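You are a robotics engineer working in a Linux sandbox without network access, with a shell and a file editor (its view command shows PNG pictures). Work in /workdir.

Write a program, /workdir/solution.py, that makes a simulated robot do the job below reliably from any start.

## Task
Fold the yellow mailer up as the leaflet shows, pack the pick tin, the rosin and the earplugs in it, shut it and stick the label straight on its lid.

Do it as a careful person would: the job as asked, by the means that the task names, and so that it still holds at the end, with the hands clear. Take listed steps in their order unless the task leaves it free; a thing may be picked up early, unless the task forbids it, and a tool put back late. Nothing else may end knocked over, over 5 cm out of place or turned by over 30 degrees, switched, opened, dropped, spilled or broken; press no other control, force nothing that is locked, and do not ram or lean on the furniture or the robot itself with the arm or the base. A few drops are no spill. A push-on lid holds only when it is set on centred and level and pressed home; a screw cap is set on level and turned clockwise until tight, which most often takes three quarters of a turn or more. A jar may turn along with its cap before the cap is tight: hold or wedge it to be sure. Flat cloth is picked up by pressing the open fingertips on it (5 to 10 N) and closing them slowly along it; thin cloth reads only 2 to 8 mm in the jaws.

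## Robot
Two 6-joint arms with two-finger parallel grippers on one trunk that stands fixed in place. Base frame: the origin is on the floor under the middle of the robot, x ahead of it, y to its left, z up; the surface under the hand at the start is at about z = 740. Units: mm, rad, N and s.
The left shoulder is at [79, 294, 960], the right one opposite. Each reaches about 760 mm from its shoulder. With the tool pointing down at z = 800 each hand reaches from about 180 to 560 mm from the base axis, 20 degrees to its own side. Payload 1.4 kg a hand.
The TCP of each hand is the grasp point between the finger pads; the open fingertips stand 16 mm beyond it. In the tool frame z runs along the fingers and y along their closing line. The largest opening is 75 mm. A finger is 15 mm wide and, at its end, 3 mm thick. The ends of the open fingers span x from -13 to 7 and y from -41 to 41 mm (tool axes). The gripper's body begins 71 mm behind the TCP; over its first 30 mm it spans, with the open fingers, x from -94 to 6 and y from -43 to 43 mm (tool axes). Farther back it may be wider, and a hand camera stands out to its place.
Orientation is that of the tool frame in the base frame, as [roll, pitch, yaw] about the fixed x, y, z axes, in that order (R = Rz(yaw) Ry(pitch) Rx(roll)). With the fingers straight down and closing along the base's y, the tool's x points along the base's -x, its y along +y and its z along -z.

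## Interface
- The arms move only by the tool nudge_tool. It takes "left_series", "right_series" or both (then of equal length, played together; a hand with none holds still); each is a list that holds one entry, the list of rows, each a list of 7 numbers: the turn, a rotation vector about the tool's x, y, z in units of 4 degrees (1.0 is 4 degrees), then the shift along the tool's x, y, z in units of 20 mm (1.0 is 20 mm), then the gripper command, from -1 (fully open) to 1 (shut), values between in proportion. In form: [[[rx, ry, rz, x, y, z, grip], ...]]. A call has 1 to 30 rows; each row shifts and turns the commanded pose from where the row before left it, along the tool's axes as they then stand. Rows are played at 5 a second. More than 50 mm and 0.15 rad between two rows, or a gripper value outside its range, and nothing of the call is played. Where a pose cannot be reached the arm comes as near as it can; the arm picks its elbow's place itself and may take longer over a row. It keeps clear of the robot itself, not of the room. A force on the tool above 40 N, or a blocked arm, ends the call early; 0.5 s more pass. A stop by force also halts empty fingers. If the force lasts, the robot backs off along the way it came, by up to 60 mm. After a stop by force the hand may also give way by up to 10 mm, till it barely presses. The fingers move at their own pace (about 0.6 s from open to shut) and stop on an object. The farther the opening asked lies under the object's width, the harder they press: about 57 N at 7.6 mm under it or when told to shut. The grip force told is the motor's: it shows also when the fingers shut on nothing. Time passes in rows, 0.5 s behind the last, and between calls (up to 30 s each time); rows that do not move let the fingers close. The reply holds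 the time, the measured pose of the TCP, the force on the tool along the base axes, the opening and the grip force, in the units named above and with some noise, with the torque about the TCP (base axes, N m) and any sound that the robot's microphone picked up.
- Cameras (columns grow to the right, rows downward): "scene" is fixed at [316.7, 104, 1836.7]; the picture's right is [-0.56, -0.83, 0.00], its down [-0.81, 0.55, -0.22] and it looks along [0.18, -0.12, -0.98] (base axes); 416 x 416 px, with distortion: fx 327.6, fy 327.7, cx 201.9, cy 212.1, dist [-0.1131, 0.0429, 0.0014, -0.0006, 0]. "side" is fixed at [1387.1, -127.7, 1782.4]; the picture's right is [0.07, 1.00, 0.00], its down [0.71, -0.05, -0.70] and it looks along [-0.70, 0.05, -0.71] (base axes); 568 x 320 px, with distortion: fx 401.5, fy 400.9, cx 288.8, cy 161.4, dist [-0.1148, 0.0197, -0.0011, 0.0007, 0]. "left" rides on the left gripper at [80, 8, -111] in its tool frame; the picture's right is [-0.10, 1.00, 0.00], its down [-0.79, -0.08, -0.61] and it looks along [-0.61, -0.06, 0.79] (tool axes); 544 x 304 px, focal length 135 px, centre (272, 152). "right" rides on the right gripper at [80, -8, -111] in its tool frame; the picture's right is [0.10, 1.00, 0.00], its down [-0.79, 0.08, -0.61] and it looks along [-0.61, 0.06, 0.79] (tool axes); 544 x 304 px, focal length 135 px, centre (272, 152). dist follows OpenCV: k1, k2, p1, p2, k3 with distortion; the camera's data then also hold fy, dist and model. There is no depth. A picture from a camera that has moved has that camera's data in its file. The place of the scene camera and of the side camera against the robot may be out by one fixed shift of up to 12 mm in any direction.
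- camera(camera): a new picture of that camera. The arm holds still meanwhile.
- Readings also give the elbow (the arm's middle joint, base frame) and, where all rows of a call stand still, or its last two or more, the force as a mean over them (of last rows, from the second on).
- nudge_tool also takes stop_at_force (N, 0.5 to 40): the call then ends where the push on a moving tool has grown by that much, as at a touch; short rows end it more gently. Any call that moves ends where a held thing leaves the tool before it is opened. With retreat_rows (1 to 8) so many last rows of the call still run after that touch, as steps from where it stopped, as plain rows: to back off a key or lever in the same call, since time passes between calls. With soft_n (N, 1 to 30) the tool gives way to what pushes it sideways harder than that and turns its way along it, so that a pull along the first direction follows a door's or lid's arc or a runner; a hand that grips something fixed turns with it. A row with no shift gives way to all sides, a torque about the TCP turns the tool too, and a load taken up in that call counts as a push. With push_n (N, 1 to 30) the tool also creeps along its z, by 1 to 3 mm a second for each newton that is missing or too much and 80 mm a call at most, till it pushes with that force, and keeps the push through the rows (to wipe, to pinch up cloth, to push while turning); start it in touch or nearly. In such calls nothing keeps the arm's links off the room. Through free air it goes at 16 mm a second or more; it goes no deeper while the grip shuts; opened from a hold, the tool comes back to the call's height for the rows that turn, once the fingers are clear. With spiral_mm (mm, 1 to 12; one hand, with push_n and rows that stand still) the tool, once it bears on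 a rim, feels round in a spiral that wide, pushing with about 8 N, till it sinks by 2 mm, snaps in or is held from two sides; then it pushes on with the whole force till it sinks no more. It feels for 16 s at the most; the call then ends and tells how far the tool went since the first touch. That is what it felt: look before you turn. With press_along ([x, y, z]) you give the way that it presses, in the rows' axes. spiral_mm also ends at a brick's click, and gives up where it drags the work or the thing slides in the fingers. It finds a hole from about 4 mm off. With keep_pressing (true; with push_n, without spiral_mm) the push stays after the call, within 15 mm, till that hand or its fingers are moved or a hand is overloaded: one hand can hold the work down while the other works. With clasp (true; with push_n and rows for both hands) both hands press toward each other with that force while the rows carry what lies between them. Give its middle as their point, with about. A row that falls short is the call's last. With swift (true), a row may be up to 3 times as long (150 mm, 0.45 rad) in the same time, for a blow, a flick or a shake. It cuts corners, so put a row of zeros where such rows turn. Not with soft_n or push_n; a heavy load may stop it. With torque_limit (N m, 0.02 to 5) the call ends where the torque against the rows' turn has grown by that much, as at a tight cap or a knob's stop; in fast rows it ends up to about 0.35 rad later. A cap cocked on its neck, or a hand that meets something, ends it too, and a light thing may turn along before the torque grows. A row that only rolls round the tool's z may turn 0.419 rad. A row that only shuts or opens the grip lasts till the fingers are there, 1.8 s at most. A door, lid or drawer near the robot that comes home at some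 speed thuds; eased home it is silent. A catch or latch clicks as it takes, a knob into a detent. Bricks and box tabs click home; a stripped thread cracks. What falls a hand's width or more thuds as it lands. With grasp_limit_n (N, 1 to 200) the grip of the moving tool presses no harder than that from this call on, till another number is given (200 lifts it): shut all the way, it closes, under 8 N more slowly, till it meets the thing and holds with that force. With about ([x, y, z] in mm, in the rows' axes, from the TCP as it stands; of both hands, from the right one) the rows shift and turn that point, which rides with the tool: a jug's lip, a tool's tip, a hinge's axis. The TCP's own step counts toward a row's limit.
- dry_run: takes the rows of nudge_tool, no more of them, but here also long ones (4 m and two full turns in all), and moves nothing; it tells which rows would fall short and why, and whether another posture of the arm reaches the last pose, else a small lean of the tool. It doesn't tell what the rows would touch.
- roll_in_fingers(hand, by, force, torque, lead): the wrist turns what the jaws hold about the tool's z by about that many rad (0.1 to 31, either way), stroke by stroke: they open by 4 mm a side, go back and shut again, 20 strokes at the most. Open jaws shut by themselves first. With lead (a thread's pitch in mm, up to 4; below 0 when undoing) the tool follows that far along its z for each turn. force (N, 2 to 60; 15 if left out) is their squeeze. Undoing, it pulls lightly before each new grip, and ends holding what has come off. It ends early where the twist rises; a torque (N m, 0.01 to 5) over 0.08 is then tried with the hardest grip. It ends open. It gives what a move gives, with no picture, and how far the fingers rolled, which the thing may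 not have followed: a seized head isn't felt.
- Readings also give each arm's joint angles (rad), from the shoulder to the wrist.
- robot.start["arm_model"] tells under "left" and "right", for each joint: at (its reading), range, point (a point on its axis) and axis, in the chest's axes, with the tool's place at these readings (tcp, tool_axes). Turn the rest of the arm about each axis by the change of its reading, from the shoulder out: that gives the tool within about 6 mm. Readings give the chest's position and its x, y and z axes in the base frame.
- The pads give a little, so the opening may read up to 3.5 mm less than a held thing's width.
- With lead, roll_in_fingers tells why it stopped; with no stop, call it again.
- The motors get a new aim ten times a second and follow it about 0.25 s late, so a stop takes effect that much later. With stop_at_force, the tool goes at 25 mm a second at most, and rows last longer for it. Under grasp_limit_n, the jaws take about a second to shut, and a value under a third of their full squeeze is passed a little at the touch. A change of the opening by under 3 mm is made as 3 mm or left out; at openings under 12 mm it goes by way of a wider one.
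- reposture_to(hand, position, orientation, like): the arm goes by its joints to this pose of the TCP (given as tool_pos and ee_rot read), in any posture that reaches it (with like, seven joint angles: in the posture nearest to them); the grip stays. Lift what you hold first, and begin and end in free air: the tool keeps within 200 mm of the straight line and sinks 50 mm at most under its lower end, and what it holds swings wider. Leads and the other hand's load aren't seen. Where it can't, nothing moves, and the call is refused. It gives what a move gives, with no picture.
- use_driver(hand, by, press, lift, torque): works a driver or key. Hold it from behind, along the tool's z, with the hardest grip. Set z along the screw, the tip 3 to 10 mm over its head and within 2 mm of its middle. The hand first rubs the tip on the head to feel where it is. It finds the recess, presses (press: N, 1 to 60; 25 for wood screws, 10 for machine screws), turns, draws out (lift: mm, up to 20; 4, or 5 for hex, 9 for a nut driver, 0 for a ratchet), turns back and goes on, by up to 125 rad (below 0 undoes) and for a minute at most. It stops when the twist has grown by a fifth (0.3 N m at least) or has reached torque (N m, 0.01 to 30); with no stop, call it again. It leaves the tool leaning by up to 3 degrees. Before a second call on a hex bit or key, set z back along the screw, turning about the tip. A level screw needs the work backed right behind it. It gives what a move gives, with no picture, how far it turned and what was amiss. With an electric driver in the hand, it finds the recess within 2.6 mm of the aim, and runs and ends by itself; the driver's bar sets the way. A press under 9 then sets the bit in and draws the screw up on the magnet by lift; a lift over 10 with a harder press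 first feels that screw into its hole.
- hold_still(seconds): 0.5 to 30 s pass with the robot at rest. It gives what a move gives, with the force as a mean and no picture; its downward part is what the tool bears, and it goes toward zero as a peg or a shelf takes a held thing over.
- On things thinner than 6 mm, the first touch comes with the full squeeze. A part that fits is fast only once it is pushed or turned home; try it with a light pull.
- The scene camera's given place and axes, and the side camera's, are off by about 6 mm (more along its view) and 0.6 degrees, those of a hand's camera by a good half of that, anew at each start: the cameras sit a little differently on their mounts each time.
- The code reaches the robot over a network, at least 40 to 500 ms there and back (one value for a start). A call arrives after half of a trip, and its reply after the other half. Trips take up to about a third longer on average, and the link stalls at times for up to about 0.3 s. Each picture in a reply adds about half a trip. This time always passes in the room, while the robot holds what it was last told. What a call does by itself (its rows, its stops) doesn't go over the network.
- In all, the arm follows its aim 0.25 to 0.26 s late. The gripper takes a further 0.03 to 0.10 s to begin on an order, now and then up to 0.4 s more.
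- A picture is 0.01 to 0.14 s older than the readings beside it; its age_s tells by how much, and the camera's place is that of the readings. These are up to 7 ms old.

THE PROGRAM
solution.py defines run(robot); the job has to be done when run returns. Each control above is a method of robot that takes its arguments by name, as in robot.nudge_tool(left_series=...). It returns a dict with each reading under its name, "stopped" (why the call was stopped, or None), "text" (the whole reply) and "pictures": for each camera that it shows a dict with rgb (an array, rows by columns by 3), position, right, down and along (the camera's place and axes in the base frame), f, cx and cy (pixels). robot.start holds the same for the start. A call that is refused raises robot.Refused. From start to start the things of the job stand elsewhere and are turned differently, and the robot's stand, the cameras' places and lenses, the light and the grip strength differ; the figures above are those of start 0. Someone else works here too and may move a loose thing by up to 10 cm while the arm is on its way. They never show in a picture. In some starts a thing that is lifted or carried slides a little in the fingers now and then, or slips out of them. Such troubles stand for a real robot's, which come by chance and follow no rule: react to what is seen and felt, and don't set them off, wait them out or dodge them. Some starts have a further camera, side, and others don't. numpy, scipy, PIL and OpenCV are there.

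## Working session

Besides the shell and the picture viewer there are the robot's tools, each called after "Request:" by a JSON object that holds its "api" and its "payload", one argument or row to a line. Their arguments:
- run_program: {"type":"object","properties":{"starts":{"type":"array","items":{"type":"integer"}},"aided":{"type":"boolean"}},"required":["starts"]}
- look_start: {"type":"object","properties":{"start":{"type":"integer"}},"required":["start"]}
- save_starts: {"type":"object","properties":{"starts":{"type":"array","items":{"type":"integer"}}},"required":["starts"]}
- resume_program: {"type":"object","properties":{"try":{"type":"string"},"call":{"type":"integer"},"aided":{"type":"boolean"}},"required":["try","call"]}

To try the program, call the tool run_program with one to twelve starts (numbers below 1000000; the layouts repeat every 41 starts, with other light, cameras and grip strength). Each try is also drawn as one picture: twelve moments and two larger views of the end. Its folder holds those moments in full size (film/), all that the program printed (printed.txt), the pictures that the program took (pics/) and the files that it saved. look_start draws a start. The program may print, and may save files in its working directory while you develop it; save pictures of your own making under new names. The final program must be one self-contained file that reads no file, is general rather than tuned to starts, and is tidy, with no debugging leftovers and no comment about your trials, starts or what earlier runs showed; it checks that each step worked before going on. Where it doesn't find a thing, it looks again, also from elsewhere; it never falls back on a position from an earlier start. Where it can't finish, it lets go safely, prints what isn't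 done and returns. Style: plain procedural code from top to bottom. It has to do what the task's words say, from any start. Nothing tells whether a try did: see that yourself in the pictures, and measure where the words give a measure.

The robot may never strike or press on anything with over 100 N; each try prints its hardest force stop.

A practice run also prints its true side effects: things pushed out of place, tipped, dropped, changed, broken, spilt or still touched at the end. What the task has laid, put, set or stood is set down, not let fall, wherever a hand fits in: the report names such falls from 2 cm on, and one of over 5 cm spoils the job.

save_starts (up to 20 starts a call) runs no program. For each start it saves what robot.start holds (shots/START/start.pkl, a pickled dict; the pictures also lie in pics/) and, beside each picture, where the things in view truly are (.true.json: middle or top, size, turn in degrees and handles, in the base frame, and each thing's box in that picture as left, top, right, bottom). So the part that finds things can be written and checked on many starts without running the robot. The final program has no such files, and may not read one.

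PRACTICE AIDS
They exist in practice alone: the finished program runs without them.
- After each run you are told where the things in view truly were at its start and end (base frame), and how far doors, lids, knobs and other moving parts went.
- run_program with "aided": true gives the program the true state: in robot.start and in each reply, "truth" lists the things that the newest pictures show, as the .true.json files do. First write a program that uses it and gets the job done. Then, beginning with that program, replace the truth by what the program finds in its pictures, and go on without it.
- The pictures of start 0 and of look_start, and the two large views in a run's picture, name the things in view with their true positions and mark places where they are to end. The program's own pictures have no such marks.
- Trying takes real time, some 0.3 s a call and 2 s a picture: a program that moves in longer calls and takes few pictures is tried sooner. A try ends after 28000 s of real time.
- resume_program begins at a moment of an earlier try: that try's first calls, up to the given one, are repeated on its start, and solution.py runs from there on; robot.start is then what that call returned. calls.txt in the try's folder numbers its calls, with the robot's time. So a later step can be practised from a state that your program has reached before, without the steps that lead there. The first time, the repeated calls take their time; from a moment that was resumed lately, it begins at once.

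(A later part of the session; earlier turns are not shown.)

```bash
cd /workdir; cat src/40_fold.py
```

```text
# ---------------------------------------------------------------- holding and sliding

def spot(x, y, z=0):
    """The place in the room of a point in the mailer's frame."""
    return vec(S.mailer['x'], S.mailer['y'], TABLE) + along(x, y, z)


def along(x, y, z=0):
    """A direction of the mailer's frame in the room."""
    return rot_z(S.mailer['yaw']) @ (x, y, z)


def facing(hand, *angles):
    """A hand's orientation in the mailer's frame."""
    return rot_z(S.mailer['yaw']) @ hand_tool(hand, *angles)


def lowest_corner(rot, y=0):
    """The corner of the fingertips that touches first from above."""
    return TIP + (-5 * np.clip(rot[2, 0] / 0.1, -1, 1), y, 0)


def backed_off(way, by):
    return Way(way.point - by * way.rot[:, 2], way.rot, tip=way.tip)


def raised(way, by, down=0):
    return way._replace(point=way.point + by * UP, force=way.force - down * UP)


def together(ways, step=30, rest=0):
    play({hand: plan(hand, ways[hand], step) for hand in ways}, rest)


def press(ways, force, jaws):
    """Come down with these hands and keep pressing."""
    for hand, way in ways.items():
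        travel(hand, raised(way, 35), jaws)
        S.arm[hand].holding = way
    together({hand: [raised(way, 10)] for hand, way in ways.items()}, step=20)
    together({hand: [raised(way, 0, min(3, force)), raised(way, 0, force)] for hand, way in ways.items()}, step=4, rest=1)


def hold(hand, point, rot, force, jaws=SHUT):
    press({hand: Way(point, rot, tip=lowest_corner(rot))}, force, jaws)


def lean(hand, force):
    """Change the force of a hand that holds the mailer down."""
    move(hand, S.arm[hand].holding._replace(force=force), step=4, rest=1)


def let_go(*hands):
    ways = {hand: S.arm[hand].holding for hand in hands}
    ways = {hand: way._replace(point=where(hand, way.tip).point * (1, 1, 0) + way.point * UP)
            for hand, way in ways.items()}
    together({hand: [way] for hand, way in ways.items()}, rest=1)
    together({hand: [raised(way, 10), raised(way, 35)] for hand, way in ways.items()})
    for hand in hands:
        S.arm[hand].holding = None


def withdraw():
    """Draw both hands back from whatever they were doing; one that carries nothing opens a little first."""
    for hand in sorted(HANDS, key=lambda hand: S.arm[hand].holding is not None):
        with contextlib.suppress(Mishap):
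            take_over(hand)
            S.arm[hand].holding = None
            if not S.arm[hand].load:
                set_jaws(hand, min(OPEN, opening(hand) + 14), grasp_limit_n=200)
            if room(hand, S.arm[hand].goal)[0] < 15:
                move(hand, raised(backed_off(where(hand), 45), 10), step=10)


def attempt(what, step):
    try:
        step()
    except Mishap as trouble:
        print(f'{what}: {trouble}')
        withdraw()


def achieve(what, is_done, step, *creases, tries=4):
    """Take a step, look at these creases, and take it again until it is seen to have worked."""
    for _ in range(tries):
        if is_done():
            return
        attempt(what, step)
        observe(*creases)
    if not is_done():
        raise GiveUp(what)


def pose():
    return vec(*(S.mailer[name] for name in ('x', 'y', 'yaw')))


def slide(points, *poses):
    """Slide the mailer through these poses under the fingertips of both hands."""
    def fingertip(hand):
        return Way(spot(*points[hand]), rot_z(S.mailer['yaw'] - middle) @ hand_tool(hand, 0, 0, -10))

    middle = (S.mailer['yaw'] + poses[-1][2]) / 2
    press({hand: fingertip(hand) for hand in HANDS}, 7, SHUT)
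    ways = {hand: [] for hand in HANDS}
    for start, end in zip([pose(), *poses], poses):
        for between in np.linspace(start, end, 2 + int(np.linalg.norm((end - start) * (1, 1, 4)) / 8))[1:]:
            S.mailer.update(zip(('x', 'y', 'yaw'), between))
            for hand in HANDS:
                before, way = S.arm[hand].holding, fingertip(hand)
                S.arm[hand].holding = way
                ways[hand].append(way._replace(force=2.5 * unit(way.point - before.point) - 7 * UP))
    together(ways, rest=1)
    for _ in range(4):
        miss = {hand: (spot(*points[hand]) - where(hand).point) * (1, 1, 0) for hand in HANDS}
        if max(map(np.linalg.norm, miss.values())) < 3:
            break
        ways = {hand: [ways[hand][-1]._replace(point=ways[hand][-1].point + miss[hand])] for hand in HANDS}
        together(ways, step=6, rest=1)
    let_go(*HANDS)


def handy_points(*poses):
    """A point of the flat blank for each hand, such that both stay apart and within easy reach in these poses."""
    points = [*itertools.product((-35, 0, 35), range(-225, 226, 30), [CARD]),
              *itertools.product((-105, 95, 160), (-70, 0, 70), [CARD])]
    paths = np.array([[rot_z(yaw) @ point + (x, y, TABLE) for x, y, yaw in poses] for point in points])
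    cramped = 3 * (270 - paths[..., 0]).clip(0) + 5 * (90 - box_distance(paths, S.things['feeder'])).clip(0)
    left, right = ((np.linalg.norm(paths - (60, side * 300, TABLE), axis=-1).clip(380) + cramped).max(axis=1)
                   for side in SIDE.values())
    apart = (paths[:, None, :, 1] - paths[None, :, :, 1]).min(axis=-1)
    cost = np.maximum.outer(left, right) + 0.1 * np.add.outer(left, right) + 5 * (220 - apart).clip(0) + 0.02 * apart
    return {hand: points[index] for hand, index in zip(HANDS, np.unravel_index(cost.argmin(), cost.shape))}


def palm_on_wall(hand, down=0, height=80, cock=0):
    """The gripper's body on top of a side wall that stands between its fingers."""
    return Way(spot(-44, SIDE[hand] * (100 + 0.3 * cock), height - 62), facing(hand, 0, 40, cock), -down * UP,
               vec(6, 0, -71) - 62 * facing(hand, 0, 40)[2])


def drag(hand, target):
    """Move the open box by a finished side wall."""
    travel(hand, palm_on_wall(hand, height=170), 40)
    move(hand, palm_on_wall(hand, height=90), step=12, rest=1)
    set_jaws(hand, SHUT)
    S.mailer.update(zip(('x', 'y', 'yaw'), target))
    move(hand, palm_on_wall(hand, height=91), step=8, rest=1)
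    settle(hand, 3)
    set_jaws(hand, 40)
    move(hand, palm_on_wall(hand, height=170), step=15)


def put_at(x, y, yaw, within=(14, 4.5)):
    """Bring the mailer to this place, in the way that suits how far it is folded."""
    target = vec(x, y, yaw)
    for _ in range(3):
        if np.hypot(*(pose() - target)[:2]) < within[0] and abs(S.mailer['yaw'] - yaw) < within[1]:
            return
        if S.mailer['lid'] > 80:
            slide({hand: (0, SIDE[hand] * 75, HEIGHT) for hand in HANDS}, target)
        elif S.latched:
            drag(S.latched[0], target)
        elif max(S.mailer[hand + ' outer'] for hand in HANDS) > 15:
            return
        elif S.mailer['back'] > 15:
            slide({hand: (0, SIDE[hand] * (225 if S.mailer[hand + ' inner'] < 8 else 140), CARD) for hand in HANDS}, target)
        else:
            poses = pose() * (1, 0, 1) + (0, y, 0), target
            slide(handy_points(pose(), *poses), *poses)
        observe()


# ---------------------------------------------------------------- front and back wall

def on_arc(name, x, y, angle):
    """With a crease at this angle: a point of its panel, the way out from the crease and the way it folds."""
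    rot, shift = unfold({**S.mailer, name: angle})[name]
    return shift + rot @ (x, y, 0), rot @ (*PANELS[name].outward, 0), rot[:, 2]


def pry(hand, name, x, y, to, tilt=0):
    """Raise a flat panel by its edge. The pad of the outer finger first lifts it a little by friction,
    then takes it again further up the pad and bends it over."""
    def at_edge(angle, push, bend=0.0, tilt=0, depth=0, gap=0):
        rot = facing(hand, 0, tilt, -10)
        point, outward, normal = on_arc(name, x, y, angle)
        tip = lowest_corner(rot, SIDE[hand] * 25) + depth * rot[2]
        return Way(point - CARD / 2 * normal + gap * outward, rot, bend * normal - push * outward, tip)

    floor = 0
    if S.mailer[name] < 12:
        travel(hand, raised(at_edge(0, 0, gap=8), 40), 50)
        move(hand, raised(at_edge(0, 0, gap=6), 9), step=20, rest=1)
        settle(hand)
        move(hand, raised(at_edge(0, 0, gap=5), 1, down=1), step=2, rest=1)
        floor = where(hand, at_edge(0, 0).tip).point[2] - TABLE
        lean(OTHER[hand], along(0, SIDE[hand] * 4.5, -21))
        for _ in range(5):
            move(hand, raised(at_edge(0, 3), floor, down=1), step=2, rest=1)
            if felt(hand)[2] < 6:
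                break
            floor += 0.7
        move(hand, raised(at_edge(0, 9), floor, down=3), step=3, rest=1)
        move(hand, *[at_edge(angle, 9, 1.4) for angle in range(4, 45, 4)], step=10, rest=3)
        move(hand, at_edge(36, 6, 0.7), at_edge(28, 3), at_edge(24, 0, gap=12), step=8)
    else:
        travel(hand, raised(at_edge(0, 0, gap=20, tilt=tilt), 70), 50)
        lean(OTHER[hand], along(0, SIDE[hand] * 4.5, -21))
    move(hand, at_edge(10, 0, gap=14, tilt=tilt), raised(at_edge(0, 0, gap=10, tilt=tilt), floor + 3), step=8, rest=1)
    move(hand, raised(at_edge(0, 6, tilt=tilt), floor + 3), step=4, rest=1)
    move(hand, *[at_edge(angle, np.interp(angle, (45, 80), (6, 1)), 1.4, tilt, np.interp(angle, (45, 80), (7, 14)))
                 for angle in range(12, to + 1, 4)], step=10, rest=6)
    lean(OTHER[hand], -18 * UP)
    move(hand, *[at_edge(angle, 0, 0, tilt, 14) for angle in range(to - 10, 49, -10)], at_edge(50, 0, tilt=tilt, gap=25),
         step=15)
    S.mailer[name] = 45


# Which hand raises a wall by its ear, where and how askew it pinches, and the ear's angle on the way.
STROKE = (0, 30, 60, 90, 120, 146)
RAISING = {'back': ('left', (108, 124, 0), 23, (42, 38, 27, 8, -10, -15)),
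           'front': ('right', (-113, -128, 0), 31, (40, 37, 30, 6, -17, -24))}


def ear_grip(wall, angle, down=0, bend=None):
    """The grip on a wall's ear when the wall stands at this angle."""
    hand, point, askew, bends = RAISING[wall]
    ear = f'{hand} {wall} ear'
    rot, shift = unfold({**S.mailer, wall: angle, ear: np.interp(angle, STROKE, bends) if bend is None else bend})[ear]
    return Way(shift + rot @ point, rot @ rot_z(-askew) @ hand_tool(hand, roll=-90), -down * UP)


def pinch(hand, grip, jaws, approach=50):
    """Go along the fingers to this grip and shut them on the card."""
    travel(hand, backed_off(grip, approach), jaws)
    move(hand, backed_off(grip, approach - 12), step=6, rest=1)
    settle(hand)
    move(hand, grip, step=7, rest=1)
    set_jaws(hand, SHUT, rest=5)
    if opening(hand) < 1.2:
        raise Mishap('the fingers missed the card')


def raise_wall(wall):
    """Pry up an ear of the wall, pinch it and bend the wall far over by it, so that it stays upright."""
    hand, point, _, _ = RAISING[wall]
    ear, other = f'{hand} {wall} ear', OTHER[hand]
    if wall == 'back':
        put_at(S.work[0], S.work[1], 12 + 0.1 * (S.work[0] - 345) + 0.07 * S.work[1])
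    else:
        put_at(400 - 0.22 * S.work[1], S.work[1], 17 + 0.1 * S.work[1])
    if S.mailer[wall] < 20 and S.mailer[ear] < 28:
        hold(other, spot(15 * np.sign(point[0]), SIDE[other] * 5, CARD), facing(other, -70, 35), 18, OPEN)
        pry(hand, ear, 95 * np.sign(point[0]), SIDE[hand] * 155, 88)
        let_go(other)
        observe(ear)
        if S.mailer[ear] < 28:
            raise Mishap('the ear stayed flat')
    start = max(S.mailer[wall], 0)
    pinch(hand, ear_grip(wall, start, bend=S.mailer[ear]), 26)
    move(hand, *[ear_grip(wall, angle, 3) for angle in np.linspace(start, STROKE[-1], 38)], step=10, rest=1)
    if opening(hand) < 1.2:
        raise Mishap('the ear slipped out')
    wait(12)
    move(hand, *[ear_grip(wall, angle, 3) for angle in range(STROKE[-1], 89, -4)], step=10, rest=1)
    set_jaws(hand, 20)
    S.mailer.update({wall: 84, ear: 5})
    move(hand, backed_off(ear_grip(wall, 90), 45), step=15)


# ---------------------------------------------------------------- ears

# For the ears of each wall: where the fingertips push, and the hand's angles at 0 and at 145 degrees.
TUCKING = {'back': (82, (-15, 5, -60), (15, 20, -60)), 'front': (-77, (-80, 45, 30), (-84, 50, 0))}


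def bend_over(hand, name, behind, top):
    """Push a flap far over with the shut fingers and keep it there until its crease has given."""
    start = S.mailer[name]
    travel(hand, backed_off(behind(start - 22), 45), SHUT)
    move(hand, behind(start - 22), step=12, rest=1)
    move(hand, *[behind(angle, 1.5) for angle in np.linspace(start, top, int((top - start) / 8) + 2)], step=10, rest=2)
    wait(10)
    move(hand, *map(behind, range(top - 10, 64, -12)), backed_off(behind(66), 50), step=15)
    S.mailer[name] = 88


def hold_bottom(hand, force=18):
    x, roll = (14, 12) if hand == 'left' else (-5, 0)
    hold(hand, spot(x, SIDE[hand] * (22 if S.latched else 38), CARD), facing(hand, -90, 30, roll), force)


def fold_ear(hand, wall):
    def behind(angle, force=0):
        x, first, last = TUCKING[wall]
        point, _, normal = on_arc(ear, x, SIDE[hand] * 140, angle)
        rot = facing(hand, *(vec(*first) + (vec(*last) - first) * np.clip(angle / 145, 0, 1)))
        return Way(point - 6 * normal, rot, force * normal)

    ear = f'{hand} {wall} ear'
    put_at(388 - 0.2 * S.work[1] if wall == 'back' else 400 + 0.12 * S.work[1], S.work[1], -1, within=(18, 4))
    hold_bottom(OTHER[hand])
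    bend_over(hand, ear, behind, 148)
    let_go(OTHER[hand])


def straighten(wall):
    """Push a leaning wall upright again."""
    def behind(angle, force=0):
        x, y, angles = {'back': (95, 88, (-6, 4, -64)), 'front': (-117, 70, (-80, 35, 32))}[wall]
        point, _, normal = on_arc(wall, x, y, angle)
        return Way(point - 6 * normal, facing('left', *angles), force * normal)

    start = S.mailer[wall]
    hold_bottom('right')
    travel('left', backed_off(behind(start - 18), 35), SHUT)
    move('left', behind(start - 18), *[behind(angle, 1.3) for angle in np.linspace(start, 93, 5)], step=10, rest=2)
    move('left', behind(66), backed_off(behind(66), 35), step=12)
    S.mailer[wall] = 84
    let_go('right')


# ---------------------------------------------------------------- side walls

def inner_grip(hand, outer, inner, force=0):
    """The grip on an inner wall when it and the outer wall stand at these angles."""
    rot, shift = unfold({**S.mailer, hand + ' outer': outer, hand + ' rim': 0, hand + ' inner': inner})[hand + ' inner']
    return Way(shift + rot @ (-30, SIDE[hand] * 230, 0), rot @ hand_tool(hand, 0, 15, -90),
               force * on_arc(hand + ' outer', 0, 0, outer)[2])


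def astride(hand, outer, depth=28, lean=58, jaws=54, push=2.5):
    """Jaws round the fold of a side wall, the outer fingertip on the outer wall at depth under the fold."""
    point, _, normal = on_arc(hand + ' outer', 15, SIDE[hand] * (184 - depth), outer)
    return Way(point - CARD / 2 * normal, facing(hand, 0, 40, -lean), push * normal,
               TIP + (0, SIDE[hand] * jaws / 2, 0), jaws)


def inner_angle(hand):
    return S.mailer[hand + ' rim'] + S.mailer[hand + ' inner']


def lift_side(hand):
    """Pinch the inner wall and stand the outer wall up by it."""
    outer, inner = max(S.mailer[hand + ' outer'], 0), inner_angle(hand)
    pinch(hand, inner_grip(hand, outer, inner), 40)
    move(hand, *[inner_grip(hand, *angles, min(1.5, angles[0] / 10)) for angles in np.linspace((outer, inner), (90, 12), 19)],
         step=10, rest=2)
    wait(8)
    move(hand, *[inner_grip(hand, *angles) for angles in np.linspace((85, 20), (55, 32), 7)], step=10)
    set_jaws(hand, 30)
    S.mailer.update({hand + ' outer': 48, hand + ' inner': 40})
    move(hand, backed_off(inner_grip(hand, 55, 32), 45), step=15)


def roll_side(hand):
    """Push the outer wall upright and close the jaws round the fold, so that the inner wall rolls in."""
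    outer = S.mailer[hand + ' outer']
    travel(hand, backed_off(astride(hand, outer), 80), 54)
    move(hand, astride(hand, outer, push=0), step=10, rest=2)
    move(hand, *[astride(hand, angle) for angle in np.linspace(outer, 90, 8)], step=10, rest=2)
    keys = (28, 58, 54), (34, 40, 50), (42, 15, 46), (52, 0, 34), (58, 0, 27)
    move(hand, *[astride(hand, 90, *between) for start, end in zip(keys, keys[1:])
                 for between in np.linspace(start, end, 5)[1:]], step=10, rest=2)
    S.mailer.update({f'{hand} {name}': 90 for name in ('outer', 'rim', 'inner')})


def latch(hand):
    """Press the inner wall's tabs into their slots. A tight grip would keep the wall from sinking, so the
    loose jaws are cocked a little more before each press, until the tabs are over the slots and click."""
    clicks = S.clicks
    for cock in (0, 4, 6, 8, 10, 12, 14) * 2:
        with contextlib.suppress(Mishap):
            if cock == 0:
                move(hand, palm_on_wall(hand, height=84), palm_on_wall(hand, 8), jaws=24, step=5, rest=2)
                set_jaws(hand, SHUT)
                set_jaws(hand, 14)
            else:
                move(hand, palm_on_wall(hand, 3, cock=cock), step=4, rest=2)
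                move(hand, palm_on_wall(hand, 25, cock=cock), step=4, rest=2)
        if S.clicks > clicks:
            S.latched.append(hand)
            with contextlib.suppress(Mishap):
                move(hand, palm_on_wall(hand, 8), palm_on_wall(hand, 24), jaws=20, step=4, rest=2)
            break
    else:
        S.mailer = bent({**S.mailer, hand + ' outer': 51}, hand + ' inner', 113)
    move(hand, palm_on_wall(hand, height=82), step=6, rest=1)
    set_jaws(hand, 26 if hand in S.latched else 60, rest=2)
    move(hand, palm_on_wall(hand, height=175), step=15)


def fold_side(hand):
    """Take a side wall one stage on: pry up its inner wall, stand it up, or roll it in."""
    put_at(400, S.work[1], 0.03 * S.work[1], within=(25, 7))
    hold_bottom(OTHER[hand])
    if S.mailer[hand + ' outer'] > 28:
        roll_side(hand)
        latch(hand)
    elif inner_angle(hand) > 32:
        lift_side(hand)
    else:
        pry(hand, hand + ' inner', -10, SIDE[hand] * 257, 112, tilt=28)
    let_go(OTHER[hand])
```

```bash
cd /workdir; cat src/50_pack.py src/60_lid.py src/70_label.py src/90_run.py
```

```text
# ---------------------------------------------------------------- packing

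PACKED = {'pick tin': (3, -28, 0), 'rosin': (3, 35, 0), 'earplugs': (3, -20, 16)}   # the earplugs lie on the tin
PADS = vec(-1, 0, 10)                                                               # what a flat thing is held by


def gap_between(box, other):
    corners = corners_of(box)
    return box_distance(np.linspace(corners, np.roll(corners, -1, axis=0), 12), other).min()


def push_item(name, x, y):
    """Slide an item over the table under a fingertip, first sideways and then forward or back."""
    box = seek_item(name)
    top = box.middle + box.size[2] / 2 * UP
    hold('left', top, tool(0, np.clip((top[0] - 330) / 10, -12, 12)), 5)
    for corner in (vec(top[0], y, top[2]), vec(x, y, top[2])):
        before, S.arm['left'].holding = S.arm['left'].holding, S.arm['left'].holding._replace(point=corner)
        move('left', S.arm['left'].holding._replace(force=2 * unit(corner - before.point) - 5 * UP), step=10, rest=1)
    let_go('left')
    S.things[name] = box._replace(middle=vec(x, y, box.middle[2]))


def make_room():
    """Put the items in a row, out of the blank's way and with room for the fingers between them."""
    def is_handy(name):
        box = S.things[name]
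        return (corners_of(box)[:, 1].min() > S.work[1] + 300 and 290 < box.middle[0] < 580
                and all(gap_between(box, S.things[other]) > 18 for other in ITEMS if other != name))

    row = max(S.work[1] + 358, placed(S.mailer, EDGE_PANEL, EDGE_POINT)[:, 1].max() + 65)
    for name in ITEMS:
        seek_item(name)
    for _ in range(9):
        lanes = dict(zip(sorted(ITEMS, key=lambda name: S.things[name].middle[0]), (320, 430, 535)))
        shifts = {name: vec(lanes[name], row) - S.things[name].middle[:2] for name in lanes if not is_handy(name)}
        shifts = {name: shift for name, shift in shifts.items() if np.hypot(*shift) > 12}
        if not shifts:
            return
        name = max(shifts, key=lambda name: lanes[name] * np.sign(shifts[name][0]))
        push_item(name, lanes[name], row)
        for name in ITEMS:
            seek_item(name)


def item_grip(box):
    """A grip across an item with the hand leaning as it must in the box."""
    point = box.middle + (10.5 - box.size[2] / 2) * UP
    for slack, half_turn in itertools.product((2, 8), (0, 180)):
        grip = Way(point, tool(wrap(box.yaw + half_turn), 28), tip=PADS)
        postures = [joints_for('left', way, slack=slack) for way in (grip, raised(grip, 70))]
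        if all(q is not None for q in postures) and room('left', postures, ('table', *ITEMS)).min() > 5:
            return grip
    raise Mishap('the item lies where it cannot be gripped')


def pick_up(name):
    box, width = seek_item(name), ITEMS[name][1]
    for _ in range(4):
        travel('left', raised(item_grip(box), 55), min(OPEN, width + 24), rest=1)
        settle('left')
        before, (box, exact) = box, find_thing(snap('left'), name, box.middle * (1, 1, 0) + TABLE * UP, 40)
        box = S.things[name] = box if exact else seek_item(name)
        if np.linalg.norm(box.middle - before.middle) < 6:
            break
    grip = item_grip(box)
    move('left', raised(grip, 25), grip, step=8, rest=1)
    settle('left')
    set_jaws('left', SHUT, rest=6, grasp_limit_n=14)
    del S.things[name]
    move('left', raised(grip, 30), step=8, rest=1)
    S.arm['left'].load = [(*(PADS + rot_y(28) @ (x, y * width / 4, 2)), 14) for x in (-36, -12, 12, 36) for y in (-1, 1)]


def check_held(name):
    if abs(opening('left') - ITEMS[name][1] + 1) > 4.5:
        S.arm['left'].load = []
        raise Mishap(f'the {name} is not in the fingers')


def set_down(name, place, height):
    move('left', raised(place, 8), step=10)
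    move('left', raised(place, 0, down=1.5), step=3, rest=2)
    set_jaws('left', ITEMS[name][1] + 12, grasp_limit_n=200)
    S.arm['left'].load = []
    move('left', raised(place, 10), raised(place, height), step=12)


def pack(name):
    if not S.arm['left'].load:
        pick_up(name)
    check_held(name)
    x, y, z = PACKED[name]
    place = Way(spot(x, y, CARD + z + 10.5), facing('left', 0, 28), tip=PADS)
    travel('left', raised(place, 92 - z), rest=1)
    settle('left')
    snap('left')
    check_held(name)
    set_down(name, place, 95 - z)
    snap('left')


def lies_in_box(name):
    floor = spot(0, 0, CARD + PACKED[name][2])
    boxes = [find_thing(view, name, floor, 60)[0] for view in S.views]
    places = [rot_z(-S.mailer['yaw']) @ (box.middle - floor) for box in boxes if box]
    return not S.arm['left'].load and any(abs(x) < 35 and abs(y) < 75 for x, y, _ in places)


# ---------------------------------------------------------------- the lid

def tuck_grip(hand, lid, tuck, down=0):
    rot, shift = unfold({**S.mailer, 'lid': lid, 'tuck': tuck})['tuck']
    return Way(shift + rot @ (292, SIDE[hand] * 62, 0), rot @ rot_z(-SIDE[hand] * 22) @ hand_tool(hand, roll=-90), -down * UP)


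def hold_tuck(hand):
    pinch(hand, tuck_grip(hand, S.mailer['lid'], S.mailer['tuck']), 45)
    move(hand, tuck_grip(hand, S.mailer['lid'], S.mailer['tuck'], 4), rest=1)


def release_tuck(hand):
    grip = tuck_grip(hand, S.mailer['lid'], S.mailer['tuck'])
    move(hand, grip, rest=1)
    set_jaws(hand, 30, rest=2)
    move(hand, backed_off(grip, 60), step=15)


def fold_wing(hand):
    def behind(angle, force=0):
        point, _, normal = on_arc(hand + ' wing', 183, SIDE[hand] * 139, angle)
        rot = facing(hand, *(vec(-3, 6, -56) + vec(18, 15, -4) * np.clip(angle / 145, 0, 1)))
        return Way(point - 6 * normal, rot, force * normal)

    hold_tuck(OTHER[hand])
    bend_over(hand, hand + ' wing', behind, 150)
    release_tuck(OTHER[hand])


def bend_tuck():
    hold_tuck('left')
    lid = S.mailer['lid']
    move('left', *[tuck_grip('left', lid - 0.07 * angle, angle, 4) for angle in np.linspace(S.mailer['tuck'], 92, 13)],
         step=10, rest=2)
    wait(10)
    move('left', *[tuck_grip('left', lid, angle, 2) for angle in np.linspace(86, 50, 6)], step=10)
    S.mailer['tuck'] = 50
    release_tuck('left')


def lid_tool(lean):
    return rot_z(S.mailer['yaw']) @ rot_y(-lean) @ hand_tool('left', -90, 48)


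def astride_lid(lid, tuck, lean, jaws, down=3, off=CARD / 2):
    """Jaws round the fold between lid and tuck flap, the near fingertip on the flap."""
    point = on_panel('tuck', 288, 5, -off, {**S.mailer, 'lid': lid, 'tuck': tuck})
    return Way(point, lid_tool(lean), -down * UP, TIP + (5, -jaws / 2, 0), jaws)


def far_on_lid(lid, lean, jaws, down):
    point = on_panel('lid', 212, 5, -CARD / 2, {**S.mailer, 'lid': lid})
    return Way(point, lid_tool(lean), -down * UP, TIP + (5, jaws / 2, 0), jaws)


def shut_lid():
    """Fold the tuck flap against the lid, swing both into the box, let the flap spring out and press the lid down."""
    lid, tuck, upright = S.mailer['lid'], S.mailer['tuck'], 90 - S.mailer['back']
    travel('left', astride_lid(lid, tuck, 0, 70, 0, off=25), 70)
    move('left', astride_lid(lid, tuck, 0, 70, 0), step=6, rest=1)
    move('left', *[astride_lid(*between, 0, 70) for between in np.linspace((lid, tuck), (upright + 10, 120), 12)], step=10, rest=2)
    move('left', *[astride_lid(upright + 10, 120, 0, jaws) for jaws in (60, 50, 42, 36)], rest=2)
    move('left', *[astride_lid(upright + angle, 120, 0.55 * (angle - 10), 36) for angle in range(14, 67, 4)], step=10, rest=2)
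    snap('right')
    move('left', *[far_on_lid(upright + angle, lean, jaws, 3) for angle, lean, jaws in np.linspace((66, 30, 36), (74, 18, 74), 5)],
         step=10, rest=2)
    snap('right')
    move('left', *[far_on_lid(upright + angle, 15, 74, 3) for angle in range(78, 91, 4)], far_on_lid(upright + 90, 15, 74, 12),
         step=10, rest=2)
    move('left', far_on_lid(upright + 90, 15, 74, 0), far_on_lid(upright + 30, 15, 74, 0), step=15)
    S.mailer.update({'back': 89, 'front': 89, 'lid': 91, 'tuck': 90, 'left wing': 91, 'right wing': 91})


# ---------------------------------------------------------------- the label

LABEL_PLACE = (0, -20)      # its middle in the mailer's frame
TOP = HEIGHT + 1            # of the shut lid


def label_tool(yaw):
    return tool(yaw, 40, 0, 90)


def peel_label():
    """Lift the end that stands out over the feeder with the lower finger, pinch it and draw the label off."""
    def under(angle, jaws=34):
        point = S.label.middle + rot_z(S.label.yaw) @ (-15 - 30 * cos(angle), 0, 30 * sin(angle))
        return Way(point, label_tool(S.label.yaw), tip=vec(0, -jaws / 2, -2), jaws=jaws)

    seek_label()
    travel('right', backed_off(under(-14), 45), 34, rest=1)
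    snap('right')
    move('right', under(-14), step=8, rest=1)
    settle('right')
    move('right', *map(under, range(-8, 51, 6)), step=4, rest=1)
    settle('right')
    move('right', *[under(50, jaws) for jaws in (28, 22, 16, 10, 5, 0)], rest=4)
    grip = under(50, 0)
    move('right', *[grip._replace(point=grip.point + rot_z(S.label.yaw) @ (ahead, 0, up))
                    for ahead, up in ((2, 12), (10, 30), (22, 50), (24, 90))], step=4, rest=1)
    del S.things['label']
    S.arm['right'].load = [(x, 0, z, 16) for x in (-18, 18) for z in (30, 55, 80)]


def lay_label():
    """Set the label's far end on the lid, lay the rest down behind it and slip the fingers off."""
    def laying(back, height, jaws=SHUT):
        point = spot(LABEL_PLACE[0] + LABEL[0] / 2 - back, LABEL_PLACE[1], TOP + height)
        return Way(point, label_tool(S.mailer['yaw']), tip=vec(0, -jaws / 2, 28), jaws=jaws)

    travel('right', laying(35, 90))
    move('right', laying(35, 60), step=8, rest=1)
    settle('right')
    snap('left')
    move('right', laying(35, 46), laying(52, 27), laying(57, 12), laying(60, 1), step=4, rest=2)
    snap('left')
    S.arm['right'].load = []
    hold('left', spot(28, -8, TOP), facing('left', -75, 42), 12)
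    move('right', *[laying(60, 1, jaws) for jaws in (8, 16, 24)], rest=2)
    move('right', laying(70, -1, 24), laying(95, -2, 24), laying(120, 1, 24), step=4, rest=1)
    travel('right', lookout('right'))
    let_go('left')
    for x in (0, -30):
        hold('left', spot(LABEL_PLACE[0] + x, LABEL_PLACE[1], TOP), facing('left', -75, 30), 10)
        let_go('left')
    S.labelled = True


# ---------------------------------------------------------------- the job

def prepare():
    survey()
    seek_label()
    S.work = np.clip(S.mailer['x'], 345, 385), max(corners_of(S.things['feeder'])[:, 1].max() + 330, 0)
    travel('right', home('right'))
    make_room()
    observe()


def raise_walls():
    for wall in ('back', 'front'):
        achieve(f'raising the {wall} wall', lambda: S.mailer[wall] > 70, lambda: raise_wall(wall),
                wall, f'{RAISING[wall][0]} {wall} ear', tries=5)


def fold_ears():
    for wall, hand in itertools.product(('back', 'front'), HANDS):
        ear = f'{hand} {wall} ear'
        achieve(f'folding in the {ear}', lambda: S.mailer[ear] > 72, lambda: fold_ear(hand, wall), ear, wall)
    for wall in ('back', 'front'):
        achieve(f'straightening the {wall} wall', lambda: S.mailer[wall] > 79, lambda: straighten(wall), wall)


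def fold_sides():
    for hand in HANDS:
        achieve(f'folding the {hand} side', lambda: hand in S.latched, lambda: fold_side(hand),
                hand + ' outer', hand + ' inner', tries=8)


def pack_items():
    put_at(385, 10, 0, within=(25, 6))
    for name in PACKED:
        achieve(f'packing the {name}', lambda: lies_in_box(name), lambda: pack(name))


def shut_box():
    for hand in HANDS:
        achieve(f'folding the {hand} wing', lambda: S.mailer[hand + ' wing'] > 78, lambda: fold_wing(hand), hand + ' wing')
    achieve('bending the tuck flap', lambda: S.mailer['tuck'] > 30, bend_tuck, 'tuck')
    achieve('shutting the lid', lambda: S.mailer['lid'] > 85, shut_lid, 'lid', 'tuck')


def label_box():
    put_at(380, -30, 26, within=(20, 7))
    peel_label()
    lay_label()
    observe()


STEPS = prepare, raise_walls, fold_ears, fold_sides, pack_items, shut_box, label_box


def run(robot):
    begin(robot)
    for number, step in enumerate(STEPS):
        try:
            step()
        except (GiveUp, Mishap, robot.Refused) as trouble:
            print(f'Stopped: {trouble}. Not done:', ', '.join(left.__name__.replace('_', ' ') for left in STEPS[number:]))
            withdraw()
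            return
```

```bash
cd /workdir; cat dev2.py lib.py o2.py mont.py tr.py tk.py ed.py fk.sh; ls runs | tail -30
```

```text
exec(open('/workdir/lib.py').read())
import traceback,os,copy
D=SimpleNamespace(trace=[],n=0,log=[],truth={},t0=time.time(),tag='',off=None,stage=0,cheat=True,k=0)
SHORT=lambda t:t.replace('yellow mailer ','')
class Wrap:
    def __init__(s,r): s._r=r; s.start=r.start; s.Refused=r.Refused
    def __getattr__(s,k):
        f=getattr(s._r,k)
        def g(**a):
            r=f(**a); D.n+=1
            for t in r.get('truth') or []: D.truth[SHORT(t['name'])]=dict(t,n=D.n)
            if k=='camera':
                D.log.append(dict(n=D.n,cam=a['camera'],pic=r['pictures'][a['camera']],reading={x:y for x,y in S.reading.items() if x not in('pictures','truth','text')},truth=copy.deepcopy(D.truth),arm=copy.deepcopy(S.arm),mailer=dict(getattr(S,'mailer',{})),things=dict(S.things),tag=D.tag,by=sys._getframe(2).f_code.co_name,off=D.off))
            elif k!='dry_run':
                try: D.trace.append(dict(n=D.n,t=r['time'],st=stack(),m=true_mailer() if D.off else None,fresh=[SHORT(t['name']) for t in r.get('truth') or []],tilt=D.truth.get('yellow mailer',{}).get('tilt'),z=D.truth.get('yellow mailer',{}).get('centre',[0,0,0])[2],model=dict(getattr(S,'mailer',{})),things={x:D.truth[x] for x in (*ITEMS,'label') if x in D.truth},
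                    **{h:dict(q=np.array(r[h+'_joint angles'])[JOINTS]+S.arm[h].offset,goal=S.arm[h].goal,want=S.arm[h].force,f=r.get(h+'_mean force',r[h+'_contact_force']),o=r[h+'_opening'],g=r[h+'_grip_force']) for h in HANDS}))
                except Exception as e: P('trace',repr(e))
                odd=[l[:150] for l in r['text'].split('\n') if l and not l.startswith(('left_','right_','time','chest','stops so','stopped in','left joints','right joints','truth'))]
                if odd or (r['stopped'] and 'held thing' not in r['stopped']): P('  !',D.n,stack(),(r['stopped'] or '')[:90],odd)
            return r
        return g
def stack():
    return '>'.join(f'{f.name}:{f.lineno}' for f in traceback.extract_stack() if '/src/' in f.filename and f.filename.split('/')[-1][:2] not in('10','90') and f.name not in('achieve',))
def P(*a):
    print(*[np.round(x,1).tolist() if isinstance(x,(np.ndarray,float)) else x for x in a],file=D.f); D.f.flush()
def mark(name):
    pickle.dump(({k:v for k,v in S.__dict__.items() if k!='robot'},D.n,D.truth,D.off,D.stage),open(f'mark_{D.n}.pkl','wb')); P(f'== {D.n} t{S.reading["time"]:.0f} r{time.time()-D.t0:.0f}',name)
def tname(k):
    if k in('front','back'): return k+' wall'
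    if k in('lid','tuck'): return k.replace('tuck','tuck flap')
    return k.replace('outer','outer wall').replace('inner','inner wall').replace('rim','wall top').replace('wing','lid wing')
def to_cal(p,off=None):
    c0,c1,a=off or D.off; p=vec(*p); return np.r_[c1+(rot_z(a)@np.r_[p[:2]-c0,0])[:2],p[2:]]
def true_mailer(truth=None,off=None,base=None):
    truth=truth or D.truth; m=dict(base or S.mailer)
    for k in CREASES:
        v=truth.get(tname(k),{}).get('now')
        if v is not None: m[k]=v
    t=truth['yellow mailer']; c,yaw=vec(*t['centre']),t['yaw']+90; l=truth.get('lid')
    if l and l.get('n',0)>t.get('n',0) and l['now']>60:
        a=l['axis']; yaw=np.degrees(np.arctan2(a[0],-a[1])); c=vec(*l['pivot'])-rot_z(yaw)@(59+74*cos(m['back']),0,0)
    p=to_cal(c,off); m.update(x=p[0],y=p[1],yaw=wrap(yaw+(off or D.off)[2])); return m
AB=lambda k:''.join(w[0] for w in k.split()).upper() if ' ' in k else k
def state(m,ks=None): return f"({m['x']:.0f},{m['y']:.0f},{m['yaw']:.1f}) "+' '.join(f'{AB(k)}{m[k]:.0f}' for k in (ks or CREASES) if ks or abs(m[k])>6)
def thing_error(name,box):
    t=D.truth.get(name)
    return '' if not t else f"{name} {np.round(box.middle[:2]).tolist()} yaw {box.yaw:.0f} err {np.round(box.middle[:2]-to_cal(t['centre'])[:2],1).tolist()} {wrap(box.yaw-t['yaw']-D.off[2]-90*(name=='label'),180):.1f}"
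_survey,_observe,_achieve,_seek,_put_at,_agreement,_lies=survey,observe,achieve,seek,put_at,agreement,lies_in_box
def agreement(v,m): D.q=getattr(D,'q',[])+[round(_agreement(v,m),2)]; return D.q[-1]
def lies_in_box(name):
    r=_lies(name)
    if not D.off or name not in D.truth: return r
    m=true_mailer(); p=rot_z(-m['yaw'])@(to_cal(D.truth[name]['centre'])-(m['x'],m['y'],TABLE)); t=abs(p[0])<40 and abs(p[1])<80 and p[2]<50
    if t or r: P('   in box',name,p,'tilt',D.truth[name].get('tilt'),'seen',r)
    return t if D.cheat else r
def survey():
    _survey(); t=D.truth.get('yellow mailer')
    if t: D.off=(vec(*t['centre'][:2]),pose()[:2],wrap(S.mailer['yaw']-t['yaw']-90)); P('cal',pose(),'off',D.off[1]-D.off[0],D.off[2])
    mark('surveyed')
def observe(*ks):
    expected=dict(S.mailer); D.tag=','.join(ks); D.q=[]; r=None
    try: _observe(*ks)
    except GiveUp:
        if not(D.cheat and D.off): raise
    D.tag=''
    if D.off:
        m=true_mailer(base=expected); bad=' '.join(f'{AB(k)}{S.mailer[k]-m[k]:+.0f}' for k in m if abs(S.mailer[k]-m[k])>(2.5 if k in'xy' else 1.5 if k=='yaw' else 6))
        P('   T',state(m),'tilt%s'%D.truth['yellow mailer'].get('tilt') if D.truth['yellow mailer'].get('tilt') else '','|',*D.q,bad)
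        if D.cheat: S.mailer=m
    else: P('   V',state(S.mailer),*D.q)
    return r
def seek(name,*a):
    b=_seek(name,*a)
    if D.off and (name=='label' or D.stage>0 or name not in D.__dict__): P('   saw',thing_error(name,b)); D.__dict__[name]=1
    return b
def achieve(what,is_done,step,*a,**k):
    def marked(): mark(what); step()
    return _achieve(what,is_done,marked,*a,**k)
def print(*a,file=None,_p=print,**k):
    if file is None and hasattr(D,'f'): _p('  MSG',*a,file=D.f); D.f.flush()
    _p(*a,file=file,**k)
def where_things():
    m=true_mailer(); out=[]
    for k in (*ITEMS,'label'):
        t=D.truth.get(k)
        if t: out.append(f"{k} {np.round(rot_z(-m['yaw'])@(to_cal(t['centre'])-(m['x'],m['y'],TABLE))).tolist()} yaw {wrap(t['yaw']+D.off[2]+90*(k=='label')-m['yaw'],180):.1f} tilt {t.get('tilt')}")
    P('   '+'; '.join(out))
def full(res=None,cheat=True,upto=99,then=None):
    def run(robot):
        D.f=open('out.txt','w'); D.cheat=cheat
        if res:
            st,D.n,D.truth,D.off,D.stage=pickle.load(open(glob.glob(f'/workdir/runs/{res[0]}*')[0]+f'/mark_{res[1]}.pkl','rb')); S.__dict__.update(st); S.robot=Wrap(robot)
        else:
            begin(Wrap(robot))
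            for t in robot.start.get('truth') or []: D.truth[SHORT(t['name'])]=dict(t,n=0)
        try:
            if then: then()
            else:
                for D.stage in range(D.stage,min(upto,len(STEPS))):
                    if D.stage: mark('stage '+STEPS[D.stage].__name__)
                    STEPS[D.stage]()
                    if D.off and D.stage>=4: where_things()
        except Exception as e: P('FAILED',repr(e),'>'.join(f'{f.name}:{f.lineno}' for f in traceback.extract_tb(e.__traceback__)[1:]))
        finally:
            pickle.dump(D.log,open('log.pkl','wb')); pickle.dump((D.trace,S.arm),open('trace.pkl','wb')); P('end call',D.n,'t',round(S.reading['time']),'real',round(time.time()-D.t0),'cpu',round(time.process_time()))
    return run
def load_mark(run,call):
    st,D.n,D.truth,D.off,D.stage=pickle.load(open(glob.glob(f'/workdir/runs/{run}*')[0]+f'/mark_{call}.pkl','rb')); S.__dict__.update(st)
def gaps(h,q):
    c,r=balls_at(h,q); c=c[0]; o,ro=balls_at(OTHER[h],S.arm[OTHER[h]].goal); g={'arm':(cdist(c,o[0])-ro).min(1)-r,'card':card_distance(c,S.mailer)-r,'table':c[:,2]-TABLE-r}
    g.update({k:box_distance(c,b)-r for k,b in S.things.items()}); return {k:(round(v.min()),int(v.argmin()),np.round(c[v.argmin()]).tolist()) for k,v in g.items() if v.min()<30}
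import glob
for _f in sorted(glob.glob('/workdir/src/*.py')): exec(compile(open(_f).read(),_f,'exec'))
import pickle,time,sys
def offline(s=0):
    begin(SimpleNamespace(start=pickle.load(open(f'/workdir/shots/{s}/start.pkl','rb'))))
np.set_printoptions(suppress=True,precision=1,linewidth=200)
import types
_m=sys.modules['waymod']=types.ModuleType('waymod'); _m.Way=Way; Way.__module__='waymod'
_m.Box=Box; Box.__module__='waymod'
"""o2.py run from-stage [starts]: compact log (only changes of the true state)"""
import sys,glob,re
for d in sorted(glob.glob(f'/workdir/runs/{sys.argv[1]}_*')):
    s=d.split('start')[-1]
    if sys.argv[3:] and s not in sys.argv[3:]: continue
    L=open(d+'/out.txt').read().split('\n'); on=sys.argv[2]=='-'; prev={}; out=[]; last=None
    for l in L:
        if 'stage '+sys.argv[2] in l: on=True
        if l.startswith(('   T','   V')):
            a,_,b=l[5:].partition('|'); pose,*ks=a.split(); cur={re.match(r'[a-zA-Z]+',k)[0]:float(re.search(r'-?[\d.]+',k)[0]) for k in ks}
            l=pose+' '+' '.join(f'{k}{cur.get(k,0):.0f}' for k in {**prev,**cur} if abs(cur.get(k,0)-prev.get(k,0))>3); prev=cur
            l+=' ['+' '.join(x for x in b.split() if not x.startswith('LW+1'))+']'
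        elif l.startswith('=='):
            if 'stage' in l: continue
            w=l.split(); name=' '.join(x for x in w[4:] if x not in('the','in','folding','wall','raising')); l='\n'*(name!=last)+f'@{w[1]} '+name*(name!=last); last=name
        elif 'saw ' in l and sys.argv[2] not in('-','pack_items'): continue
        else: l=re.sub(r'\(the readings.*|approached as far as the arm can: |the commanded pose is now the measured one','',l.strip()).replace('attempt:','a').replace("['heard: ",'').replace("']",'')[:210]
        if l.startswith('MSG') and out and out[-1].startswith('!'): continue
        if on or l.startswith(('FAILED','end')): out.append(l)
    print('##',s,' '.join(out))
"""mont.py run sel [t|m|v]: montage; sel = slice of the log or call numbers; overlay: truth, model before, vision"""
exec(open('/workdir/dev2.py').read())
def montage(sel,how='',cols=3,path='/workdir/v/m.png'):
    Ts=[]
    for e in sel:
        S.reading=e['reading']; S.arm=e['arm']; v=develop(e['cam'],e['pic']); im=(255*(e['pic']['rgb']/255)**.75).astype('u1').copy(); M=np.float32([[1,0,0],[0,1,0]])
        if e['cam'] in('side','scene'):
            m=e['mailer'] or dict(x=380,y=0); u=project(v,vec(m['x']+20,m['y'],800)); k=2.2*400/v.focus[0]*np.linalg.norm(v.place-(380,0,800))/1200
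            M=np.float32([[k,0,272-k*u[0]],[0,k,152-k*u[1]]]); im=cv2.warpAffine(im,M,(544,304),flags=cv2.INTER_CUBIC)
        if how and e['mailer']:
            m=e['fit'] if how=='v' else true_mailer(e['truth'],e['off'],e['mailer']) if how=='t' else e['mailer']
            for u in outline_in(v,m)[2]@M[:,:2].T+M[:,2]:
                if 0<=u[0]<543 and 0<=u[1]<303: im[int(round(u[1])),int(round(u[0]))]=(0,0,255)
        cv2.putText(im,f"{e['n']} {e['cam']} {e['tag']}",(3,15),0,.5,(0,255,255)); Ts.append(im)
    n=cols if len(Ts)>4 or len(Ts)==3 else min(2,len(Ts))
    while len(Ts)%n: Ts.append(Ts[0]*0)
    cv2.imwrite(path,np.vstack([np.hstack(Ts[i:i+n]) for i in range(0,len(Ts),n)])[...,::-1])
def load_log(run): return pickle.load(open(sorted(glob.glob(f'/workdir/runs/{run}*'))[0]+'/log.pkl','rb'))
if sys.argv[0].endswith('mont.py'):
    L=load_log(sys.argv[1]); a=sys.argv[2]
    montage(eval('L['+a+']') if ':' in a else [e for e in L if str(e['n']) in a.split(',')],(sys.argv+[''])[3])
"""tr.py run a b [creases]: per-call trace (tip in the true mailer's frame, miss to goal, force)"""
exec(open('/workdir/dev2.py').read())
T,S.arm=pickle.load(open(glob.glob(f'/workdir/runs/{sys.argv[1]}*')[0]+'/trace.pkl','rb')); a,b=map(int,sys.argv[2:4]); prev=None
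I=lambda v:','.join(str(int(round(x))) for x in v)
for e in T:
    if a<=e['n']<=b:
        m=e['m']; R=rot_z(-m['yaw']); o=vec(m['x'],m['y'],TABLE); out=[str(e['n']),'>'.join(e['st'].split('>')[1:3] or [e['st']])[:30].ljust(30),f"({m['x']:.0f},{m['y']:.0f},{m['yaw']:.0f})"+(f"t{e['tilt']}" if e['tilt'] else '')+(f"z{e['z']-741:.0f}" if e['z']>742 else '')]
        out+=[f'{AB(k)}{m[k]:.0f}' for k in CREASES if (abs(m[k]-prev['m'][k])>1.5 if prev else abs(m[k])>3)]
        for h in HANDS:
            d=e[h]
            if prev is None or np.abs(d['q']-prev[h]['q']).max()>.002 or abs(d['o']-prev[h]['o'])>1:
                t,r,_=forward(h,d['q']); g,gr,_=forward(h,d['goal']); p=t+r@TIP
                out.append(f"| {h[0]} {I(R@(p-o))} e{I(R@(p-g-gr@TIP))} r{np.degrees(np.linalg.norm(to_vector(r@gr.T))):.0f} F{I(-R@d['f'])} o{d['o']:.0f}")
        print(*out,file=sys.stdout); prev=e
"""tk.py runs..: tracker on logged observe pairs; prints errors"""
exec(open('/workdir/mont.py').read().split("if sys.argv[0]")[0])
def pairs(run):
    L=load_log(run)
    for a,b in zip(L,L[1:]):
        if a['cam']=='left' and b['cam']=='right' and b['n']==a['n']+1 and a['off'] is not None and a['by'] in('observe','<listcomp>'):
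            vs=[]
            for e in (a,b): S.reading=e['reading']; S.arm=e['arm']; vs.append(develop(e['cam'],e['pic']))
            c=next((e for e in L if e['n']==b['n']+1),b)
            yield a,b,vs,true_mailer(c['truth'],c['off'],c['mailer'])
if sys.argv[0].endswith('tk.py'):
  rng=np.random.default_rng(0); J=float(os.environ.get('J',0))
  for run in [os.path.basename(r) for p in sys.argv[1:] for r in sorted(glob.glob(f'/workdir/runs/{p}*'))]:
    out=[]; t0=time.time()
    for a,b,vs,m in pairs(run):
        ks=[k for k in a['tag'].split(',') if k]; m0=dict(a['mailer'])
        if J: m0['x']+=rng.uniform(-J,J); m0['y']+=rng.uniform(-J,J); m0['yaw']+=rng.uniform(-J,J)/5
        f=track(vs,m0,ks); q=agreement(vs,f)
        g=lambda m,k:m[k]+(m[k.replace('inner','rim')] if 'inner' in k else 0)
        out.append(f"{a['n']}:{q:.2f} "*1+' '.join(f'{AB(k)}{g(f,k)-g(m,k):+.0f}' for k in m if 'rim' not in k and (abs(g(f,k)-g(m,k))>(3 if k in'xy' else 1.5 if k=='yaw' else 5)) and not(k=='left wing' and k not in ks)))
    if out: print(run,f'{(time.time()-t0)/len(out):.1f}s',' | '.join(o.strip() for o in out),file=sys.stdout)
def sub(f,a,b,n=1):
    f=f if '.' in f else __import__('glob').glob(f'/workdir/src/{f}*')[0]
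    s=open(f).read(); assert s.count(a)>=1,(f,a); open(f,'w').write(s.replace(a,b) if n==0 else s.replace(a,b,n))
def put(f,name,new):
    """replace top-level function name by new text"""
    import re
    f=f if '.' in f else __import__('glob').glob(f'/workdir/src/{f}*')[0]
    s=open(f).read(); m=re.search(r'^def '+name+r'\(.*?(?=^\S|\Z)',s,re.S|re.M); assert m,name
    tail=m[0][len(m[0].rstrip('\n')):]
    open(f,'w').write(s[:m.start()]+(new.strip('\n')+tail if new else '')+s[m.end():])
#!/bin/bash
# fk.sh "2 3" "8 9": offline job on two cores
(LIM=${LIM:--3} python fake2.py $1 > a.txt 2>&1 &  LIM=${LIM:--3} python fake2.py $2 > b.txt 2>&1; wait); cat a.txt b.txt | tr -d '\000' | grep -av "^ *$" | sed "s/attempt>//g; s/'[lr] raise_wall>pry[a-z>]* arm': -9,\? \?//g; s/'l [a-z_>]* forearm-card': -[0-9]*,\? \?//g; s/'//g; s/real [0-9]* cpu [0-9]*//" | cut -c1-330 | uniq
070_start12
071_start12
072_start12
073_start12
074_start12
075_start12
076_start12
077_start12
078_start12
079_start0
079_start12
079_start14
079_start2
079_start26
079_start3
079_start5
079_start7
080_start7
081_start0
081_start1
081_start10
081_start12
081_start14
081_start18
081_start19
081_start2
081_start26
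081_start3
081_start5
081_start7
```

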